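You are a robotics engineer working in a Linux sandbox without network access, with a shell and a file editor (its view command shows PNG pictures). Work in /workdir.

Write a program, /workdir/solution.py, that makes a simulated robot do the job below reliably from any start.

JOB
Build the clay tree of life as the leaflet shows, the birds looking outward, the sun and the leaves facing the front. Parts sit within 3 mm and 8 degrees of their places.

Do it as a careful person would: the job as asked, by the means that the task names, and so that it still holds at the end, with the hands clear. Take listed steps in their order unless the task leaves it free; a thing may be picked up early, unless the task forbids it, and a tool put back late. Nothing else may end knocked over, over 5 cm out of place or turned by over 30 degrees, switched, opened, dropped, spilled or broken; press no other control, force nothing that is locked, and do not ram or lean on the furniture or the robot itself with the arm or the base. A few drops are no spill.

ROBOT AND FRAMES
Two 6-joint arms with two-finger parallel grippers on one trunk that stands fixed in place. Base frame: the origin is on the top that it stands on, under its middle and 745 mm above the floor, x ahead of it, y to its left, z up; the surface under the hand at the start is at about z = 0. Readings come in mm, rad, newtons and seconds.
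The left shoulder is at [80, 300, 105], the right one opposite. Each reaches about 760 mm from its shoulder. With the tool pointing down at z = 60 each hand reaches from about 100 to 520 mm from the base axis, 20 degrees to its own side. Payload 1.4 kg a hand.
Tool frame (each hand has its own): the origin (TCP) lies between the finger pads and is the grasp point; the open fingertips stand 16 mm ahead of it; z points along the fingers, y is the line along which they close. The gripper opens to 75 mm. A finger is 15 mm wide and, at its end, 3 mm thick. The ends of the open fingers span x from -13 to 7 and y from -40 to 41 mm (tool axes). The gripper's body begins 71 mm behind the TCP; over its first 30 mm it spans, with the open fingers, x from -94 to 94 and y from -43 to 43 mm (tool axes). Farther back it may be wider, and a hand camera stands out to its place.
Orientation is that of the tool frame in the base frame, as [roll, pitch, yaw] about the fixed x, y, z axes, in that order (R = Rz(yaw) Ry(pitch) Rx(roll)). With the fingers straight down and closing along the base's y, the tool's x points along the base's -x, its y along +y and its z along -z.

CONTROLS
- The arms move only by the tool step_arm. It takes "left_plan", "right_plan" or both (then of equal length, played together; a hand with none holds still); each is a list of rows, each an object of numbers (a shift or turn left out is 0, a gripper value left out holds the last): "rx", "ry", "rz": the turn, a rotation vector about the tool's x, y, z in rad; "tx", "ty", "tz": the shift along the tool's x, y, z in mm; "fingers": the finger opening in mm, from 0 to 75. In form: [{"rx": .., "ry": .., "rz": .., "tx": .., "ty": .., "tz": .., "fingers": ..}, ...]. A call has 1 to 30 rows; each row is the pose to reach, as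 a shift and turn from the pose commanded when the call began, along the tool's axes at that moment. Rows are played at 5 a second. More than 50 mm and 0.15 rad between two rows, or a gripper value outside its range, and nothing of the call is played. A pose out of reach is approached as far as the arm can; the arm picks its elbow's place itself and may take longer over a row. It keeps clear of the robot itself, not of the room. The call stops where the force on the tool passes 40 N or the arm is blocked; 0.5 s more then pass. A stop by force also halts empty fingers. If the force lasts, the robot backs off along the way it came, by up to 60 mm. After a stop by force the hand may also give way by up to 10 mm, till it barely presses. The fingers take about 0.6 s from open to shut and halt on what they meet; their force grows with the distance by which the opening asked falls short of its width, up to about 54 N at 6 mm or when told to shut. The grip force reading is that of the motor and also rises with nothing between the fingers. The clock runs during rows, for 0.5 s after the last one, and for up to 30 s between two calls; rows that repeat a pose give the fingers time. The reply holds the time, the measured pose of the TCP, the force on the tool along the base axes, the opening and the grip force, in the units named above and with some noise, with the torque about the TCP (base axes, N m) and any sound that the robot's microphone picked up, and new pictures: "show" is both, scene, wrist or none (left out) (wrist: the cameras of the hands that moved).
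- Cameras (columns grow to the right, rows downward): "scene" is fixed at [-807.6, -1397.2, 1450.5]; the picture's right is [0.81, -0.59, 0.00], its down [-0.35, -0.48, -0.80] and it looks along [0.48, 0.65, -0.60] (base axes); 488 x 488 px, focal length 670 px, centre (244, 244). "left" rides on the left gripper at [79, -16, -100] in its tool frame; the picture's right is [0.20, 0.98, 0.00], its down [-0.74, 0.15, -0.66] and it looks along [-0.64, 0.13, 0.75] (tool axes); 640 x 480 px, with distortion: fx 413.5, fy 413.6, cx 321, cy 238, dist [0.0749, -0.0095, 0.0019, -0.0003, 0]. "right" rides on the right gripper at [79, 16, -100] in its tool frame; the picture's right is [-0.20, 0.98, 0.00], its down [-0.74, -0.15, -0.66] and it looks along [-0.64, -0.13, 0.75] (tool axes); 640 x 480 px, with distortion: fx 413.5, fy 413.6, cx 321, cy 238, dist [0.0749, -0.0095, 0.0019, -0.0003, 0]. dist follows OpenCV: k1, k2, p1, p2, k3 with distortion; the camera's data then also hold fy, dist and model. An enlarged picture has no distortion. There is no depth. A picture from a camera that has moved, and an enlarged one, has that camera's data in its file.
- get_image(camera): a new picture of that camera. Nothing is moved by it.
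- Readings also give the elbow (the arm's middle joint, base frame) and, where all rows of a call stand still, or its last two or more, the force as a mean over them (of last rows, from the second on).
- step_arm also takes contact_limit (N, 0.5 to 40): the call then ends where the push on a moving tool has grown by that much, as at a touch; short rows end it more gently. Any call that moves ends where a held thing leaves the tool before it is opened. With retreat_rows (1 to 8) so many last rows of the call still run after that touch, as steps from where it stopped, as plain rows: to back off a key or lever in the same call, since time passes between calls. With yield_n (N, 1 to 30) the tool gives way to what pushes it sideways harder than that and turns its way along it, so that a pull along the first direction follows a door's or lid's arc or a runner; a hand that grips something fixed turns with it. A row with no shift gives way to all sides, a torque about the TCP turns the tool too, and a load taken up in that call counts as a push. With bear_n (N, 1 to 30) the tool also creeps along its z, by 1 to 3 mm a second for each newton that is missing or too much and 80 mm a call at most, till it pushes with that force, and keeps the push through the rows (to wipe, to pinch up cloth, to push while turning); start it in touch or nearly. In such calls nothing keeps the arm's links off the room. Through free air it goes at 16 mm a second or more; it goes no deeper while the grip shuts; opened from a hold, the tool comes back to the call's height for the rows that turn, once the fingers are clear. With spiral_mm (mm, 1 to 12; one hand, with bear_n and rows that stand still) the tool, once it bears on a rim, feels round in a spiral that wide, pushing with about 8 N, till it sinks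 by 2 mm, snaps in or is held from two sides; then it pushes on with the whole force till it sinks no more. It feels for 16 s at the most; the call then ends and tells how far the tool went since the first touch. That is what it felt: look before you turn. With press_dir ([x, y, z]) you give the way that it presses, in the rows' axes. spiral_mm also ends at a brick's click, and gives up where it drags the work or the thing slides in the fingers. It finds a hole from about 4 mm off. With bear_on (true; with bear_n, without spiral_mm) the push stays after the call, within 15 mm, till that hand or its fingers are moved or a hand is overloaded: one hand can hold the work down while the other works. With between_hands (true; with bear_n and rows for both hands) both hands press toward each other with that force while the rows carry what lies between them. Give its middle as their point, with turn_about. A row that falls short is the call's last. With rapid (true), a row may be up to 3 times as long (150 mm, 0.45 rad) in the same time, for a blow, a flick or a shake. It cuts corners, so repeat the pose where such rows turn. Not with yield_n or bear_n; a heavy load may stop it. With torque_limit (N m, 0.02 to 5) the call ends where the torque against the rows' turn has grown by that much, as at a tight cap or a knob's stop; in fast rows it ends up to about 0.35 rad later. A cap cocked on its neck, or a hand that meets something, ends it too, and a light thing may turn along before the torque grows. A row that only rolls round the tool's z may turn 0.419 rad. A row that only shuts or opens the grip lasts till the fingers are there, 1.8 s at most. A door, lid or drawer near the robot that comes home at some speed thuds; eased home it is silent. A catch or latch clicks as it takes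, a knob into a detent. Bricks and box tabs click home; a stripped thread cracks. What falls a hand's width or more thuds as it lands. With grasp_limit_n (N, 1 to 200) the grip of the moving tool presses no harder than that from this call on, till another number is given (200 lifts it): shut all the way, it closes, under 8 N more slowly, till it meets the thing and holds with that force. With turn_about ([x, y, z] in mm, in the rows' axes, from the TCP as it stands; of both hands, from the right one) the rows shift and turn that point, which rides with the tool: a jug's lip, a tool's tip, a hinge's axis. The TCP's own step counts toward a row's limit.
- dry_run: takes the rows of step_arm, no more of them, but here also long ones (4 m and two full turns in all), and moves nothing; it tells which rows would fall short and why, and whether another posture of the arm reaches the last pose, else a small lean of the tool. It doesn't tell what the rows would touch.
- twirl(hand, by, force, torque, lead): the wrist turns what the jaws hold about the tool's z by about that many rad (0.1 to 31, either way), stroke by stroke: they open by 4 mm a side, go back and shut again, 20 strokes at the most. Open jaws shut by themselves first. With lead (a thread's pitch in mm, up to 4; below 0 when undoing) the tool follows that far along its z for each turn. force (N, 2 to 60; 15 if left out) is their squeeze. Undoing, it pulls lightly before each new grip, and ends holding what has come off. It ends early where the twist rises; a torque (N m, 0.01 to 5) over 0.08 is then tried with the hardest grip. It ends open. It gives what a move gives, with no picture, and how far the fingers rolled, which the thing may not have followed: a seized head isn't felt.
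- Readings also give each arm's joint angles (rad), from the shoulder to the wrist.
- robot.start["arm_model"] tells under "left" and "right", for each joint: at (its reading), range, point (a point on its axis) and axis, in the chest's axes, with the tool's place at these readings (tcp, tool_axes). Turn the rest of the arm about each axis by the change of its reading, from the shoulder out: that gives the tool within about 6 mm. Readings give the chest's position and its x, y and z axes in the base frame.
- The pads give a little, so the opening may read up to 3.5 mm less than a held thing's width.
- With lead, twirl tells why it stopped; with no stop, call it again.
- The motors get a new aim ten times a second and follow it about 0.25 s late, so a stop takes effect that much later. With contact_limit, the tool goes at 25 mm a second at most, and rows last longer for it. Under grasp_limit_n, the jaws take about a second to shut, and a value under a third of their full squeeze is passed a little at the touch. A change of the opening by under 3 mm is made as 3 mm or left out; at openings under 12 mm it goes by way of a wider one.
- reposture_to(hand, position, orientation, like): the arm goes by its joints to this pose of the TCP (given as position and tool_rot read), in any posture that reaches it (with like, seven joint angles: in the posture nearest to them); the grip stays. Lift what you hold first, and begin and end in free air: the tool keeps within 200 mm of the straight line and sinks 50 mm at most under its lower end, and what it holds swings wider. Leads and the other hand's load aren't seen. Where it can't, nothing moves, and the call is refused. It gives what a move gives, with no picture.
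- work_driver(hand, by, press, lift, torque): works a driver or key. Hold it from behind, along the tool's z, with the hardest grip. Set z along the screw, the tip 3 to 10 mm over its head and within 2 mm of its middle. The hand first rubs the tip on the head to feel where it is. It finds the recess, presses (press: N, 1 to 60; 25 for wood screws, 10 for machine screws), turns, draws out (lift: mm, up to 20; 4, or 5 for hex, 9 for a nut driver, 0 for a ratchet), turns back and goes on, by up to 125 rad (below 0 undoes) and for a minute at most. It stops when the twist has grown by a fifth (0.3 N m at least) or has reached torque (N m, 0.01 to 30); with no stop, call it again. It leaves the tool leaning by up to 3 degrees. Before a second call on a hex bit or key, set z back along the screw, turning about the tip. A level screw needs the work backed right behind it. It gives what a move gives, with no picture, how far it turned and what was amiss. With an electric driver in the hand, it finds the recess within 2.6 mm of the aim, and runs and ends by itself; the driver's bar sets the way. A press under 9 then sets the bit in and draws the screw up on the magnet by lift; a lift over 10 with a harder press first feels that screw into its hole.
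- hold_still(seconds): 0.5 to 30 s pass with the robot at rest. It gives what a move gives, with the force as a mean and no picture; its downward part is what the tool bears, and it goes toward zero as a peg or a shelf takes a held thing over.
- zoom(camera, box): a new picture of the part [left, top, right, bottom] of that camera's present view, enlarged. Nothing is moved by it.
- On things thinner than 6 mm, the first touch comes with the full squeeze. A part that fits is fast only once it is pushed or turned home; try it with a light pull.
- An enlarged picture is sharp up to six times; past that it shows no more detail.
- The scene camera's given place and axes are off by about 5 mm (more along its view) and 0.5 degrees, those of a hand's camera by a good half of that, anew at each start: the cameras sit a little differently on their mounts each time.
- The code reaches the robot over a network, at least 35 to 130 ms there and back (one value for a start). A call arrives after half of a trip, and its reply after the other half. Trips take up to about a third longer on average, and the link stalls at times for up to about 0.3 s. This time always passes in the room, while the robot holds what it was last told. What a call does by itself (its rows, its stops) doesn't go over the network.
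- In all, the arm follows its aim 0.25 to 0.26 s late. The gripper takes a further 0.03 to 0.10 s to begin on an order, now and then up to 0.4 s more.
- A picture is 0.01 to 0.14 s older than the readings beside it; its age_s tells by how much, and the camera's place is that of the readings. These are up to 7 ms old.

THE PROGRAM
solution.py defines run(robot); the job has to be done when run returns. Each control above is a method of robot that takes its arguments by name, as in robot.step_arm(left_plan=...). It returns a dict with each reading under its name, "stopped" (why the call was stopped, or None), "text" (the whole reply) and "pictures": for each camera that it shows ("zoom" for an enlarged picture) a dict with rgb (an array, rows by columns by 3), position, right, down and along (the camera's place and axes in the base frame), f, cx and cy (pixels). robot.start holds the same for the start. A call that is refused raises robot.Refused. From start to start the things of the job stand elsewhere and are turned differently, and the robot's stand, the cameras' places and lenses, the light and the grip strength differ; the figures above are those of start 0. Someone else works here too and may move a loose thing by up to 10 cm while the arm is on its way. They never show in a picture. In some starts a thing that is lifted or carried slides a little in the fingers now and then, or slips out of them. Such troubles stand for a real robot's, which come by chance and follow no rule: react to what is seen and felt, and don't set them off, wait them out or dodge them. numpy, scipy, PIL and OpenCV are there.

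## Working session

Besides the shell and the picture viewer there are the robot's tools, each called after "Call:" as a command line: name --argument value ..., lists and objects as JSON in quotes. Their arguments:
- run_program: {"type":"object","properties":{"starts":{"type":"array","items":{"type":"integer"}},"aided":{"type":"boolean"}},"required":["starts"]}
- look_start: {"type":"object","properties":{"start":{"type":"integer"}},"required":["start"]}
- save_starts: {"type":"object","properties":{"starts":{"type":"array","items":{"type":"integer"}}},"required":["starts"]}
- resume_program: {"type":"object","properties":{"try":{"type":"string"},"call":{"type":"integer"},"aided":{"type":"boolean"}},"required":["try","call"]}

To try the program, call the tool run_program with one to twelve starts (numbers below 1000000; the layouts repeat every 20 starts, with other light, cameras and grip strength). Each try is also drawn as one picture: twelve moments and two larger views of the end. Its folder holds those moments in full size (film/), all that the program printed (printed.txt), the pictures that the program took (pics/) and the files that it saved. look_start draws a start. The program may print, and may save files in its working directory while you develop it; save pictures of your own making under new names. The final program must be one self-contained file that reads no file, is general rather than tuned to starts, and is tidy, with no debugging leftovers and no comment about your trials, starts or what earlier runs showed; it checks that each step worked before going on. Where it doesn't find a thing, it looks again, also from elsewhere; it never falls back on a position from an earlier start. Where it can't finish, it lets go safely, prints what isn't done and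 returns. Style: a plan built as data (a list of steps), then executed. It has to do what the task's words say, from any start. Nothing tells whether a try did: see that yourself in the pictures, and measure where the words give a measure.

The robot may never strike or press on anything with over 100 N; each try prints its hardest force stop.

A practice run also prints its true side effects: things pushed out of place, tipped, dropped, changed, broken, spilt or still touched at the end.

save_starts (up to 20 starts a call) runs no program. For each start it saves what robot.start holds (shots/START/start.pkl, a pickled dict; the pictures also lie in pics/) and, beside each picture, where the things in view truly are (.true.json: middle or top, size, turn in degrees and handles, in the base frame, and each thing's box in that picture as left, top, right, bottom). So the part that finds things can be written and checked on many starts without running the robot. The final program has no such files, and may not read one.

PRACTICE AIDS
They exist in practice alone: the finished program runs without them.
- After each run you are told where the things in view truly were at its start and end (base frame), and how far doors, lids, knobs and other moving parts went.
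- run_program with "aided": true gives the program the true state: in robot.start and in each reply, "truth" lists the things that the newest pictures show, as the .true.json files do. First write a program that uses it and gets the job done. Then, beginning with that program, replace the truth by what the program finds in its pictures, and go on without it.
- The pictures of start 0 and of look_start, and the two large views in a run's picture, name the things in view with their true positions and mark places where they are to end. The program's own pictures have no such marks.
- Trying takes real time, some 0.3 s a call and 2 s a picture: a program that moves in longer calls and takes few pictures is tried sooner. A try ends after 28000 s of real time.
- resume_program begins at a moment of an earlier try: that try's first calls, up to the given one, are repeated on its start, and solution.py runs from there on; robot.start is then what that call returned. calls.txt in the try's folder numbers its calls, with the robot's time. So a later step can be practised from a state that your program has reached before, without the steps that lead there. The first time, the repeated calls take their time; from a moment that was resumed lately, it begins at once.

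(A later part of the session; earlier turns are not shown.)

```bash
cd /workdir && cat src/g_plan.py src/h_carry.py
```

```text
# --------------------------------------------------------------------------- the job as data

ROUND, ONE_WAY = range(-180, 180, 15), (0,)
BOUGHS = 'long bough', 'short bough'
TWO_FACED = 'sun', 'leaf', *BOUGHS      # of their two like faces, the one that is nearer the front stays the front

# A grip: the height on the part at which the fingers close, how far toward their tips that lies, the part's width
# there; the ways that the fingers may point round the part's axis (0 closes along its y), roll, and lean from that
# axis; and how far beside the axis they close.
Grip = namedtuple('Grip', 'height depth width yaws rolls pitches aside', defaults=[ROUND, (0,), range(0, 85, 5), 0])
ALONG_X, ALONG_Y = (-90, 90), (0, 180)
ACROSS_LIMBS = -120, -105, -90, -75, -60, -50, 50, 60, 75, 90, 105, 120


def any_way(height, depth, width, yaws=ROUND, rolls=(0,)):
    return Grip(height, depth, width, yaws, rolls, (*range(-170, 0, 10), *range(0, 120, 5), *range(120, 190, 10)))


def by_sockets(*places):
    return [Grip(z - 10.4, 5, 21, ROUND, (-90, 90), (0,), side * y) for y, z in places for side in (1, -1)]


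# A kind of part: the turns about its axis that leave it as it was, its peg's length, its grips where it stands and
# where it lies.
Kind = namedtuple('Kind', 'spins peg grips lying_grips')
KINDS = {
    'trunk': Kind(ONE_WAY, 0, [Grip(125, 3, 14, ALONG_X + ALONG_Y)], []),
    'long bough': Kind(ONE_WAY, 0, [Grip(15, 9, 37, ACROSS_LIMBS)], by_sockets((55, 22), (100, 32))),
    'short bough': Kind(ONE_WAY, 0, [Grip(15, 9, 37, ACROSS_LIMBS)], by_sockets((50, 28), (94, 46))),
    'bead': Kind(ROUND, 0, [Grip(20, 2, 40)], [any_way(20, 3, 41)]),
    'sun': Kind(ONE_WAY, 0, [Grip(47, 3, 14, ALONG_X)], [any_way(11, 5, 37.5, (0, 15, 165, 180, 195, -15))]),
    'bird': Kind(ONE_WAY, 14, [Grip(17, 7, 21, ALONG_X, (0, -6, 6, -12, 12))],
                 [any_way(26, 11, 53, (0, 15, 165, 180, 195, -15)), any_way(16, 8, 21, ALONG_X, (0, -12, 12))]),
    'pink flower': Kind(ROUND, 14, [Grip(21, 3, 33)], [any_way(21, 6, 33)]),
    'yellow flower': Kind(ROUND, 14, [Grip(21, 3, 33)], [any_way(21, 6, 33)]),
    'holder': Kind(ROUND, 14, [Grip(21.5, 10, 24.5)], [any_way(19.5, 9, 24.5), any_way(9, 6, 33)]),
    'pear': Kind(ROUND, 14, [Grip(15, 6, 24)], [any_way(12, 9, 24)]),
    'apple': Kind(ROUND, 14, [Grip(15.5, 5, 25.5)], [any_way(13, 8, 25.5)]),
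    'leaf': Kind(ONE_WAY, 14, [Grip(25, 8, 8, ALONG_X), Grip(18.5, 6, 22, ALONG_Y)],
                 [any_way(18.5, 13, 22, ALONG_Y), any_way(18.5, 10, 8, ALONG_X)]),
    'candle': Kind(ROUND, 0, [Grip(48, 0, 14)], [any_way(45, 11.5, 14)]),
}


@cache
def rests_of(kind):
    """The ways that a part can rest on the mat with its middle over the origin: upright, then the steadiest first."""
    shape = SHAPES[kind]
    tilt, spin = combinations(range(0, 181, 2), (0,) if KINDS[kind].spins == ROUND else range(0, 360, 4))
    turns = about(Y, tilt) @ about(Z, spin)
    heights = ((shape.middle - thinned(shape.points, 1)) @ turns[:, 2].T).max(0)
    order = np.argsort(heights)
    ups = turns[order, 2]
    steady = [k for rank, k in enumerate(order) if tilt[k] > 10 and (ups[:rank] @ ups[rank] < .985).all()]
    return [Pose(heights[k] * Z - turns[k] @ shape.middle, turns[k]) for k in [0] + steady]


# A step of the leaflet: which part goes onto which, where its origin ends in that one's frame (x to the back, y to
# the left), the height of the hole's mouth or the post's top in that frame, and the part's turn (a bird's beak
# points along -y).
Step = namedtuple('Step', 'name kind onto at mouth yaw', defaults=[0])
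PLAN = [
    Step('pear', 'pear', 'trunk', (-34, 40, 20), 22),
    Step('apple', 'apple', 'trunk', (-34, -40, 20), 22),
    Step('long bough', 'long bough', 'trunk', (0, 0, 60), 162),
    Step('left leaf', 'leaf', 'long bough', (0, 55, 22), 22),
    Step('right leaf', 'leaf', 'long bough', (0, -55, 22), 22),
    Step('left pink flower', 'pink flower', 'long bough', (0, 100, 32), 32),
    Step('right pink flower', 'pink flower', 'long bough', (0, -100, 32), 32),
    Step('left holder', 'holder', 'long bough', (0, 148, 50), 52),
    Step('right holder', 'holder', 'long bough', (0, -148, 50), 52),
    Step('bead', 'bead', 'trunk', (0, 0, 82), 162),
    Step('short bough', 'short bough', 'trunk', (0, 0, 122), 162),
    Step('sun', 'sun', 'trunk', (0, 0, 144), 162),
    Step('left yellow flower', 'yellow flower', 'short bough', (0, 50, 28), 28),
    Step('right yellow flower', 'yellow flower', 'short bough', (0, -50, 28), 28),
    Step('left bird', 'bird', 'short bough', (0, 94, 46), 46, 180),
    Step('right bird', 'bird', 'short bough', (0, -94, 46), 46),
    Step('left candle', 'candle', 'left holder', (0, 0, 9), 22),
    Step('right candle', 'candle', 'right holder', (0, 0, 9), 22),
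]


# --------------------------------------------------------------------------- choosing how to carry a part

BACK_OFF = 48.0     # mm along the fingers between a grip and where the hand starts for it
HOVER = 12.0        # mm over a hole or a post at which a part arrives
SLACK = 14.0        # mm by which the fingers open wider than a part
DROP = 1.0          # mm over its seat at which a part is let go
LIFT = 28.0         # mm that free a part from a rack's hole or stub
HANDY = 280 * X     # a spot that both hands reach well

# How a part is carried: how hard that is, the part, the arm, the tool's pose in the part's frame, the part's width
# there, and the arm's postures before it takes the part and over the seat.
Carry = namedtuple('Carry', 'cost thing arm grasp width start arrival')


class Seat:
    """Where a part is to end: its pose in its support's frame, and how far above that it begins to engage."""

    def __init__(self, support, place, rise, peg):
        self.support, self.place, self.rise = support, place, rise
        self.mouth = place.p + (rise - peg) * Z

    def pose(self, height=0.0):
        return self.support.pose * self.place.shifted(height * Z)

    def spin_for(self, thing):
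        """Of the turns about its axis with which a part may stand here, the nearest to the one it has."""
        return Pose(R=about(Z, (self.pose().inverse() * thing.pose).yaw if KINDS[thing.kind].spins == ROUND else 0))

    def error_of(self, thing):
        """A part's pose, counted from the one that it should have."""
        return (self.pose() * self.spin_for(thing)).inverse() * thing.pose

    def holds(self, thing, leeway=1.0):
        error = self.error_of(thing)
        return max(length(error.p[:2]) / 2.2, error.p[2] / 2, -error.p[2] / 3.5, error.tilt / 6, abs(error.yaw) / 6) < leeway


def along_fingers(tool, by):
    return tool.shifted(by * tool.up)


def lift_for(thing):
    return thing.seat.rise + HOVER if thing.seat else LIFT


def draw_back(arm, by=BACK_OFF):
    """Move a hand back along its fingers, as nearly so as it reaches."""
    arm.inch(arm.tool_at(arm.solve(along_fingers(arm.pose, -by), arm.posture, .03)[0]), 3.5, learn=False)


def lies(pose):
    return pose.tilt > 20


@cache
def grasps_of(kind, grip):
    """The tool's poses in a part's frame for a grip, how awkward each is, and which two of them are as good as one."""
    yaw, pitch, roll = combinations(grip.yaws, grip.pitches, grip.rolls)
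    turns = hand_turn(yaw, pitch, roll)
    grasps = Pose([0, grip.aside, grip.height] - turns @ [-1, 0, grip.depth], turns)
    awkward = np.abs(pitch - 25) / 25 + np.clip(20 - pitch, 0, 40) / 12 + np.abs(roll) / 10
    if grip in KINDS[kind].lying_grips:
        spheres, part = hand_spheres(round(grip.width + 5), 0), cKDTree(SHAPES[kind].cloud)
        awkward[(part.query(grasps(spheres[:, :3]), distance_upper_bound=31)[0] < spheres[:, 3]).any(1)] = np.inf
    spin = wrap(yaw - yaw[:, None], 360)
    alike = (pitch == pitch[:, None]) & (roll == roll[:, None]) & np.isin(spin, wrap(np.array(KINDS[kind].spins), 360))
    return grasps, awkward, alike


def twins_of(thing):
    """The poses that a part may be said to have, with what it costs to turn its front to the back."""
    pose = thing.pose
    if thing.kind in TWO_FACED:
        return [(pose, 0), (pose * Pose(R=about(Z, 180)), 0 if lies(pose) else 50)]
    if KINDS[thing.kind].spins != ROUND or not lies(pose):
        return [(pose, 0)]
    level = pose * Pose(R=about(Z, np.degrees(np.arctan2(pose.R[2, 1], pose.R[2, 0]))))
    return [(level, 0)] + [(level * Pose(40 * Z, about(Y, 180)), 0)] * (thing.kind == 'bead')


def rack_stops(room, thing):
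    """The empty holes of the racks, as seats for a part with a peg."""
    kind, footprints = KINDS[thing.kind], cKDTree(room.obstacles(thing, *room.racks).data[:, :2])
    racks = [rack for rack in room.racks if rack.kind == 'peg rack' and footprints.query(rack.pose.p[:2])[0] > 30]
    racks.sort(key=lambda rack: length(rack.pose.p - HANDY))
    for yaws in [ONE_WAY] if kind.spins == ROUND else [(0, 180), (90, -90)]:
        for rack, yaw in product(racks, yaws):
            yield Seat(rack, Pose(RACK_TOP * Z, about(Z, yaw - rack.pose.yaw)), kind.peg, kind.peg)


def mat_stops(room, thing, rests, apart):
    """Free places on the mat, at least so far apart, as seats for a part in some of its ways of resting."""
    footprints, used = cKDTree(room.obstacles(thing).data[:, :2]), []
    for spot in sorted(room.spots, key=lambda spot: length(spot - HANDY)):
        if len(used) < 10 and all(length(spot - other) >= apart for other in used):
            places = [Pose(spot, about(Z, yaw)) * rest for rest in rests for yaw in (
                range(0, 360, 45) if lies(rest) else ONE_WAY if KINDS[thing.kind].spins == ROUND else (0, 180))]
            places = [place for place in places if footprints.query(place(thing.shape.cloud)[::5, :2])[0].min() > 22]
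            used += [spot] * bool(places)
            yield from (Seat(room.mat, place, 0, 0) for place in places)


class Planner:
    """Chooses the arm and the grip for a part, and where to set it down if no grip serves all the way."""

    def __init__(self, room, thing):
        self.room, self.thing, self.kind, self.obstacles = room, thing, KINDS[thing.kind], room.obstacles(thing)
        self.taking, self.giving = cache(self.taking), cache(self.giving)

    def efforts(self, arm, pose, grasps, width, rise):
        """How hard it is to take or leave the part at a pose with each of some grasps (inf: it can't be done).

        Also gives the postures with the hand drawn back along its fingers, and with the part lifted by rise.
        What the part stands on may be nearly touched, everything else needs more room.
        """
        cloud, tools, arm = self.obstacles.data, pose * grasps, arm.emptied()
        under = length(cloud - pose.p) < 24
        surroundings = [cKDTree(np.vstack([points, -1e3 * Z]), balanced_tree=False) for points in (cloud[~under], cloud[under])]
        off_mat = MAT_THICKNESS * (pose(self.thing.shape.points)[:, 2].min() < -.6 * MAT_THICKNESS)
        spheres = hand_spheres(round(width), arm.sign)
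        k = np.flatnonzero((tools(spheres[:, :3])[..., 2] - spheres[:, 3]).min(1) > -off_mat)
        cost, (at, lifted, back) = np.full(len(tools.p), np.inf), np.zeros((3, len(tools.p), 6))
        if len(k):
            at[k], miss = arm.solve(tools[k])
            lifted[k], lifted_miss = arm.solve(tools[k].shifted(rise * Z), at[k])
            back[k], back_miss = arm.solve(along_fingers(tools[k], -BACK_OFF), at[k])
            cost[k] = np.where((np.maximum(miss, lifted_miss) < .3) & (back_miss < 12), back_miss / 10, np.inf)
        margin = np.minimum([at, lifted] - arm.chain.low, arm.chain.high - [at, lifted]).min((0, 2))
        cost += 12 * np.maximum(.2 - margin, 0) + 2 * (np.maximum(at[:, 1] - .8, 0) + np.maximum(.9 - at[:, 2], 0))
        stations = [(back, share, min(width + SLACK, OPEN)) for share in (0, .3, .65, 1)]
        stations += [(lifted, share, width) for share in np.linspace(0, 1, int(rise / 15) + 2)]
        for obstacles, least, enough, sink in zip(surroundings, (2.5, .5), (14, 5), (12, 0)):
            free = np.full(len(cost), np.inf)
            for end, share, gap in stations:
                k = np.flatnonzero((cost < np.inf) & (free > least))
                if len(k):
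                    free[k] = np.minimum(free[k], self.room.clearance(arm, at[k] + share * (end[k] - at[k]), obstacles,
                                                                      gap, company=False, sink=sink + off_mat))
            cost += np.where(free > least, 2.5 * np.maximum(1 - free / enough, 0), np.inf)
        return cost, back, lifted

    def seating(self, arm, grasps, width, seat):
        """How hard it is to seat the part with each of some grasps, in sight of the hand's camera; the postures over it."""
        cost, _, over = self.efforts(arm, seat.pose(DROP), grasps, width, seat.rise + HOVER)
        cameras = (seat.pose(seat.rise) * grasps)(arm.calibration.mount.p)
        sight = np.linspace(seat.support.pose(seat.mouth), cameras, 24)[6:]
        return cost + 2 * (self.obstacles.query(sight, distance_upper_bound=4)[0].min(0) < 4), over

    def taking(self, arm, grip, start):
        grasps, awkward, _ = grasps_of(self.thing.kind, grip)
        cost, before, _ = self.efforts(arm, start, grasps, grip.width, lift_for(self.thing))
        return cost + awkward, before

    def giving(self, arm, grip, seat):
        return self.seating(arm, grasps_of(self.thing.kind, grip)[0], grip.width, seat)

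    def carry(self, start, seat):
        """The arm and grip that can best take the part from a pose to a seat."""
        best = Carry(np.inf, *[None] * 6)
        for arm, grip in product(self.room.arms, self.kind.lying_grips if lies(start) else self.kind.grips):
            taking, before = self.taking(arm, grip, start)
            if taking.min() >= best.cost:
                continue
            (giving, over), (grasps, _, alike) = self.giving(arm, grip, seat), grasps_of(self.thing.kind, grip)
            a, b = np.nonzero(alike & (taking < np.inf)[:, None] & (giving < np.inf))
            cost = taking[a] + giving[b] + .3 * np.abs(before[a] - over[b]).max(1) + length(seat.pose().p - start.p) / 120
            if cost.min(initial=np.inf) < best.cost:
                a, b = a[cost.argmin()], b[cost.argmin()]
                best = Carry(cost.min(), self.thing, arm, grasps[a], grip.width, before[a], over[b])
        return best

    def onward(self, arm, width, seat):
        """The carry to a seat of the part as it lies in a hand."""
        spins, grasp = np.array(self.kind.spins), self.thing.place.inverse()
        cost, over = self.seating(arm, Pose(np.zeros((len(spins), 3)), about(Z, spins)) * grasp, width, seat)
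        cost += .3 * np.abs(over - arm.posture).max(1)
        return Carry(cost.min(), self.thing, arm, grasp, width, None, over[cost.argmin()])

    def targets(self, seat):
        """A seat, then stops from which the part can be brought on to it, each with the effort that is then left."""
        room, thing, rests, targets = self.room, self.thing, rests_of(self.thing.kind), [(seat, 0)]
        yield targets[0]
        upright = rack_stops(room, thing) if self.kind.peg else mat_stops(room, thing, rests[:1], 30)
        for stop in chain(upright, mat_stops(room, thing, [rest for rest in rests if 60 < rest.tilt < 112][:2], 60)):
            start = stop.pose()
            left = min(self.carry(start, target).cost + left for target, left in targets[:12])
            if left < np.inf:
                targets.append((stop, left + 3))
                yield targets[-1]

    def fetch(self, seat):
        """The next carry that brings the part to a seat or nearer to it, and where that carry ends; None if none does."""
        twins, options = twins_of(self.thing), []
        for target, left in self.targets(seat):
            options += [(carry.cost + left + penalty, target, carry, pose, penalty) for pose, penalty in twins
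                        for carry in [self.carry(pose, target)] if carry.cost < np.inf]
            if sum(not option[-1] for option in options) >= (1 if target is seat else 5):
                break
        if options:
            _, target, carry, pose, _ = min(options, key=lambda option: option[0])
            self.thing.put(pose, self.thing.carrier)
            return target, carry
```

```bash
cd /workdir && cat src/i_sight.py src/j_work.py src/k_job.py
```

```text
# --------------------------------------------------------------------------- measuring at close range

FAR, NEAR = 2.5, .6      # mm by which a hand may be off after a long move, and after a short one


class Lost(Setback):
    """A thing is not where it was thought to be."""


def freedom_of(thing):
    """How far a thing may be from its known place on its carrier: mm along, then degrees about, the world's axes."""
    if isinstance(thing.carrier, Arm):
        return 1, 1, 1, 1.5, 1.5, 1.5
    if thing.kind not in KINDS or thing.kind == 'trunk':
        return .7, .7, .05, .05, .05, .3
    if not thing.seat or not thing.seat.rise:
        return 2, 2, .8, 1.5, 1.5, 4
    return (.15, .15, .15, .6, .3, 1.2) if thing.kind in BOUGHS else (.5, .5, .7, 1.5, 1.5, 3)


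def lever(reach):
    """What a nudge about one point amounts to at another, so far from it."""
    return np.block([[np.eye(3), -np.cross(np.eye(3), reach)], [np.zeros((3, 3)), np.eye(3)]])


class Sightings:
    """Finds things in pictures from hands that stand still, and corrects the poses of both things and hands by them."""

    def __init__(self, room, pictures, doubt):
        self.room, self.pictures, self.found = room, pictures, []
        self.doubts = {arm: in_radians(doubt * np.array([1, 1, .8, .12, .12, .12])) for arm in room.arms}
        self.moved = {arm: np.zeros(6) for arm in room.arms}

    def find(self, arm, thing, searches, focus=WHOLE, other_guesses=()):
        """Look for a thing in one hand's picture, ever farther (mm) from where it should be. False if it isn't there."""
        picture = self.pictures[arm].taken_from(arm.camera)
        tries = [(thing.pose, search) for search in searches] + [(guess, searches[-1]) for guess in other_guesses]
        fit = best_fit([picture], thing.shape, tries, (3, 3, 2, *np.maximum(freedom_of(thing)[3:], .4) * 1.5),
                       self.room.screens(thing, arm), focus)
        if fit.score < SEEN:
            return False
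        ray = fit.middle - picture.camera.p
        firm = fit.sharpness * .1 / (.25 + (.2 * picture.focal[0] / length(ray)) ** 2)
        # No shape is known to a hair, and that blurs the distance to it most.
        blur = np.diag(in_radians([.1] * 3 + [.1] * 3) ** 2) + np.outer(*[np.r_[.015 * ray, 0, 0, 0]] * 2)
        self.found.append((arm, thing, arm.pose.inverse() * fit.pose, focus[0],
                           np.linalg.solve(np.eye(6) + firm @ blur, firm)))
        for body in with_carriers(thing):
            if body not in self.moved and body is not self.room.mat:
                self.doubts[body], self.moved[body] = in_radians(freedom_of(body)), np.zeros(6)
        for _ in range(4):
            self.reconcile()
        return True

    def reconcile(self):
        """One round of least squares, in which a thing that has clearly moved is let move farther."""
        bodies = list(self.moved)
        stiffness = 1 / np.concatenate([self.doubts[body] ** 2 + .5 * isinstance(body, Thing) * self.moved[body] ** 2
                                        for body in bodies])
        normal, pull = np.diag(stiffness), -stiffness * np.concatenate(list(self.moved.values()))
        for arm, thing, seen, pivot, weight in self.found:
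            slopes = np.hstack([((body in with_carriers(thing)) - (body is arm)) * lever(thing.pose(pivot) - body.pose.p)
                                for body in bodies])
            normal += slopes.T @ weight @ slopes
            pull += slopes.T @ weight @ (arm.pose * seen).step_from(thing.pose, pivot)
        for body, step in zip(bodies, np.linalg.solve(normal, pull).reshape(-1, 6)):
            body.nudge(step)
            self.moved[body] += step


def slips_of(arm):
    """Poses into which the part in a hand may have swung between the fingers."""
    return [arm.pose * Pose(R=about(Y, angle)) * arm.held.place for angle in (10, -10, 22, -22, 36, -36)]


# --------------------------------------------------------------------------- taking and seating a part

GRIP_FORCE = 20.0     # N
CUBE = combinations(*[(-1, 1)] * 3).T


def close_look(room, arm, thing, doubt, searches, other_guesses=()):
    """Correct a thing's pose by an enlarged picture from one hand. False if it isn't there."""
    picture = arm.look_at(thing.box(searches[-1] + 3))
    return Sightings(room, {arm: picture}, doubt).find(arm, thing, searches, WHOLE, other_guesses)


def check_hold(room, arm):
    """Measure how a part lies in the hand."""
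    if not close_look(room, arm, arm.held, NEAR, (3, 9), slips_of(arm)):
        raise Lost(f'the {arm.held.kind} is not to be seen in the hand')


def take(room, carry):
    """Grip a part and lift it clear."""
    arm, thing = carry.arm, carry.thing
    opening, middle, before = min(carry.width + SLACK, OPEN), carry.grasp.p[2] * Z, thing.pose
    room.travel(arm, carry.start, opening)
    if not close_look(room, arm, thing, FAR, (5, 10), petal_turns(thing.kind, thing.pose)[1:]):
        raise Lost(f'the {thing.kind} is not where it was')
    grip = thing.pose * carry.grasp
    if KINDS[thing.kind].spins == ROUND:
        grip = (before * carry.grasp).shifted(thing.pose(middle) - before(middle))
    arm.settle(along_fingers(grip, -22), 3)
    arm.settle(grip, 1.7, tries=6)
    with suppress(Setback):     # a part that shifts as the fingers meet it ends the call
        arm.set_fingers(0, grasp_limit_n=GRIP_FORCE)
    arm.set_fingers(None)
    if not -6 < arm.gap - carry.width < 4:
        raise Setback(f'the fingers did not close on the {thing.kind}')
    rise = (thing.seat.rise + HOVER if thing.seat else LIFT) * (thing.pose.up if thing.pose.tilt < 20 else Z)
    thing.put(thing.pose, arm)
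    arm.held, thing.seat = thing, None
    arm.inch(arm.pose.shifted(rise), 2, learn=False)
    check_hold(room, arm)
    arm.forget_nudges()


class Placing:
    """Brings the part in a hand onto a seat, while the other hand's camera watches from the side."""

    def __init__(self, room, carry, seat):
        self.room, self.carry, self.seat = room, carry, seat
        self.arm, self.watcher, self.thing = carry.arm, room.other(carry.arm), carry.thing
        self.tree = [thing for thing in with_carriers(seat.support)[::-1] if thing.kind in ('trunk', *BOUGHS)]
        self.bough = self.tree[1] if len(self.tree) > 1 else None

    @property
    def mouth(self):
        return self.seat.support.pose(self.seat.mouth)

    @property
    def error(self):
        return self.seat.error_of(self.thing)

    def aim(self, height):
        """The tool's pose that has the part at a height over the seat."""
        return self.seat.pose(height) * self.seat.spin_for(self.thing) * self.thing.place.inverse()

    def arrive(self):
        """Post the watcher across the line of sight of the carrying hand's camera, then bring the part."""
        room, arm, arrival = self.room, self.arm, self.carry.arrival
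        own = unit((self.mouth - arm.tool_at(arrival)(arm.calibration.mount.p)) * [1, 1, 0])

        def cost(sight):
            slope = np.degrees(np.arcsin(-unit(sight)[:, 2]))
            return 4 * np.abs(unit(sight * [1, 1, 0]) @ own) ** 2 + np.abs(slope - 25) / 15 + length(sight) / 200

        seated = arm.tool_at(arrival).shifted(-(self.seat.rise + HOVER) * Z)
        stations = [arrival] + [arm.solve(tool, arrival)[0] for tool in (seated, along_fingers(seated, -BACK_OFF))]
        for _ in range(3):
            if not room.view(self.watcher, self.mouth, (220, 280, 350, 430), cost, stations):
                room.park(self.watcher)
                continue
            post = self.watcher.posture
            if np.abs(arm.posture - arrival).max() > .1:
                self.view_tree([self.watcher], FAR, (5, 11))
                room.travel(arm, arrival, check=lambda: self.view_tree([self.watcher, arm], FAR, (5, 11)))
            if np.abs(self.watcher.posture - post).max() < .1:
                return
        raise Setback('the other hand finds no place to watch from')

    def view_tree(self, eyes, doubt, searches):
        """Measure the trunk, and the bough under the seat, in whole pictures from some hands."""
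        if self.tree:
            seen = Sightings(self.room, {eye: eye.look() for eye in eyes}, doubt)
            if not any([seen.find(eye, thing, searches) for thing in self.tree for eye in eyes]):
                raise Lost('the trunk is not where it was')

    def sight(self, doubt, searches):
        """Measure the part against its seat, in an enlarged picture from each hand."""
        arm, thing, support = self.arm, self.thing, self.seat.support
        focus = self.seat.mouth, 6 if support in self.room.racks else 45
        framed = np.r_[self.mouth + 24 * CUBE, thing.pose(15 * Z) + 24 * CUBE]
        seen = Sightings(self.room, {eye: eye.look_at(framed) for eye in (arm, self.watcher)}, doubt)
        part = seen.find(arm, thing, (0, *searches), WHOLE, slips_of(arm) if arm.held else ())
        if not any([seen.find(eye, support, searches, focus) for eye in seen.pictures]) and arm.held:
            raise Lost(f'the {support.kind} is not where it was')
        if not (seen.find(self.watcher, thing, searches) or part):
            raise Lost(f'the {thing.kind} is not to be seen at its seat')

    def line_up(self):
        """Hold the part just over the mouth."""
        for within in (.9, 1.0, 1.2, 1.4):
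            self.arm.settle(self.aim(self.seat.rise + 3), (.9, .9, 2))
            self.sight(NEAR, (0, 4))
            if length(self.error.p[:2]) < within and self.error.tilt < 1.5:
                return

    def enter(self):
        self.view_tree([self.watcher, self.arm], FAR, (5, 11))
        for _ in range(4):
            self.sight(FAR, (5, 11))
            self.line_up()
            self.arm.inch(self.aim(self.seat.rise - 7), .9, learn=False)
            self.sight(NEAR, (0, 4))
            if self.error.p[2] < self.seat.rise - 4 and length(self.error.p[:2]) < 2:
                return
            self.arm.inch(self.aim(self.seat.rise + HOVER), learn=False)
        raise Setback(f'the {self.thing.kind} does not go onto its seat')

    def square_bough(self):
        """A bough has play on the post: draw it square to the trunk by the part that is now in its hole."""
        for _ in range(4):
            self.view_tree([self.watcher, self.arm], NEAR, (0, 4))
            tool, back = self.arm.pose, about(Z, -self.bough.place.yaw)
            square = tool.turned(back, self.bough.pose.p).p
            if length(square - tool.p) < 1:
                return
            aim = self.aim(4)
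            self.arm.inch(Pose([*square[:2], aim.p[2]], back @ aim.R), 1.2, learn=False)

    def let_go(self):
        arm, thing, seat = self.arm, self.thing, self.seat
        arm.release(min(self.carry.width + SLACK, OPEN))
        thing.seat = seat
        thing.put(seat.pose() * seat.spin_for(thing), seat.support)
        draw_back(arm)

    def run(self):
        arm, thing, seat = self.arm, self.thing, self.seat
        if seat.rise:
            self.arrive()
            self.enter()
        else:
            self.room.travel(arm, self.carry.arrival)
            check_hold(self.room, arm)
            arm.settle(self.aim(6), 2)
        if self.bough and length((self.mouth - self.bough.pose.p)[:2]) > 75:
            self.square_bough()
        arm.inch(self.aim(DROP), 2, learn=False)
        self.let_go()
        if seat.rise:
            self.sight(NEAR, (0, 4))
        for hand in self.room.arms:
            hand.forget_nudges()
        if not seat.holds(thing):
            raise Setback(f'the {thing.kind} does not sit right')


# --------------------------------------------------------------------------- the whole job

PATIENCE = 12      # setbacks after which the job is given up; half as many at one step


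class Job:
    def __init__(self, robot):
        self.robot, self.room = robot, Room([Arm(robot, side) for side in ('left', 'right')])
        self.built, self.carry, self.surveyed = {}, None, False

    def seat_of(self, step):
        peg = KINDS[step.kind].peg
        return Seat(self.built[step.onto], Pose(step.at, about(Z, step.yaw)), step.mouth - step.at[2] + peg, peg)

    def remaining(self):
        return [step for step in PLAN if step.name not in self.built]

    def loose(self, kind):
        return [thing for thing in self.room.things if thing.kind == kind and thing not in self.built.values()]

    def in_hand(self, thing):
        return thing.carrier in self.room.arms

    def measure_tree(self, pictures):
        """Measure each part of the tree anew; those that are gone or don't sit right no longer count as built."""
        for step in PLAN:
            thing = self.built.get(step.name)
            if thing:
                seen = fit_in(pictures, thing.kind, thing.pose, 2, self.room.screens(thing, *self.room.arms))
                place = thing.place
                if seen.score > SEEN:
                    thing.put(seen.pose, thing.carrier)
                if step.kind in BOUGHS and thing.seat.holds(thing, 2.5):
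                    thing.place = Pose(place.p, about(Z, thing.place.yaw))
                elif thing.seat.holds(thing, 2.5) and (seen.score > SEEN or seen.count < 60):
                    thing.place = place
                elif not any(later.name in self.built for later in PLAN if later.onto == step.name):
                    del self.built[step.name]

    def adopt(self):
        """Count as built the next parts, if they are found in their places."""
        for step in self.remaining():
            seat = self.seat_of(step)
            thing = next((t for t in self.loose(step.kind) if not self.in_hand(t) and seat.holds(t)), None)
            if not thing:
                return
            thing.put(thing.pose, seat.support)
            self.built[step.name], thing.seat = thing, seat

    def survey(self, spots=MAT_SPOTS, counts=(12, 5, 5)):
        """Find the trunk, what is on it, and every part that is not."""
        room, survey = self.room, Survey(self.room, spots)
        for count in counts:
            survey.take(count)
            if 'trunk' not in self.built and not survey.match_frames():
                continue
            pictures = survey.pictures()
            volume, trunk = Volume(pictures), self.built.get('trunk')
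            place = find_trunk(pictures, volume, trunk, room.screens(trunk, *room.arms))
            if not place:
                continue
            self.built.setdefault('trunk', Thing('trunk', place)).put(Pose(place.p * [1, 1, 0], about(Z, place.yaw)))
            self.measure_tree(pictures)
            known = list(self.built.values()) + [arm.held for arm in room.arms if arm.held]
            wanted = Counter(step.kind for step in PLAN) - Counter(thing.kind for thing in known)
            room.things = known + find_parts(pictures, volume, wanted, known, room.things)
            if len(room.things) > len(PLAN):
                break
        if not room.things:
            raise Lost('the trunk is not to be seen')
        if not room.racks:
            room.racks, room.floor = racks_under(room.things), 0
            cloud = room.obstacles().data[:-1, :2]
            room.area = np.array([cloud.min(0), cloud.max(0) + [15, 0]])
            room.area[:, 1] = [volume.bare_until(room.area, side) for side in (0, 1)]
        self.adopt()
        self.surveyed = True

    def fetch(self, step, seat):
        """Take a part for a step, by way of a stop if no grip serves both to take it and to seat it."""
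        room = self.room
        loose = self.loose(step.kind)
        if not loose:
            raise Lost(f'no {step.kind} is to be seen')
        seat, self.carry = plan_fetch(room, loose, seat)
        take(room, self.carry)
        return seat

    def redirect(self, seat):
        """Go on with a part that is in the hand already: to its seat if that can still be done, or else to a stop."""
        room, carry = self.room, self.carry
        check_hold(room, carry.arm)
        for target in chain([seat], islice(stops_for(room, carry.thing), 40)):
            onward = plan_onward(room, carry.arm, carry.width, target)
            if onward.cost < np.inf:
                self.carry = onward
                return target
        raise Setback(f'there is no place for the {carry.thing.kind} as it lies in the hand')

    def work_on(self, step):
        seat = self.seat_of(step)
        target = self.redirect(seat) if any(arm.held for arm in self.room.arms) else self.fetch(step, seat)
        Placing(self.room, self.carry, target).run()
        if target is seat:
            self.built[step.name] = self.carry.thing

    def inspect(self):
        """Look the finished tree over. Where a bough has swung, its last part is to be seated again."""
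        trunk = self.built['trunk']
        self.survey(trunk.pose(TREE_SPOTS), (4, 3))
        for name in BOUGHS:
            last = [step for step in PLAN if name in (step.onto, self.onto(step.onto))][-1]
            reach = max(step.at[1] for step in PLAN if step.onto == name)
            if name in self.built and abs(np.radians(self.built[name].place.yaw)) * reach > 2:
                self.built.pop(last.name, None)

    @staticmethod
    def onto(name):
        return next((step.onto for step in PLAN if step.name == name), None)

    def get_clear(self):
        """After a setback: note what is no longer held, and draw both hands out of whatever they are in."""
        room = self.room
        for arm in room.arms:
            arm.set_fingers(None)
            if arm.held and arm.gap < 3:
                room.things.remove(arm.held)
                arm.held, self.surveyed = None, False
            if not arm.held and arm.squeeze > 2:
                arm.release(min(arm.gap + SLACK, OPEN))
            for _ in range(8):
                if room.clearance(arm, arm.posture, room.obstacles(), arm.gap, company=False)[0] > 6:
                    break
                arm.inch(arm.pose.shifted(20 * Z) if arm.held else along_fingers(arm.pose, -20), learn=False)
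            arm.forget_nudges()

    def advance(self):
        """Do the next thing that is to be done. True when all is done."""
        if not self.surveyed:
            self.survey()
        elif self.remaining():
            self.work_on(self.remaining()[0])
        else:
            self.inspect()
            return not self.remaining()

    def run(self):
        for arm in self.room.arms:
            arm.anchor()
        setbacks = Counter()
        while sum(setbacks.values()) < PATIENCE and max(setbacks.values(), default=0) < PATIENCE / 2:
            try:
                if setbacks:
                    self.get_clear()
                while not self.advance():
                    pass
                return
            except (Setback, self.robot.Refused) as setback:
                print(f'Setback: {setback}.')
                setbacks[len(self.built)] += 1
                self.surveyed &= not isinstance(setback, Lost) and setbacks[len(self.built)] % 2


def run(robot):
    job = Job(robot)
    job.run()
    left = [step.name for step in job.remaining()]
    print(f'Not done: {", ".join(left)}.' if left else 'The tree is built.')
```

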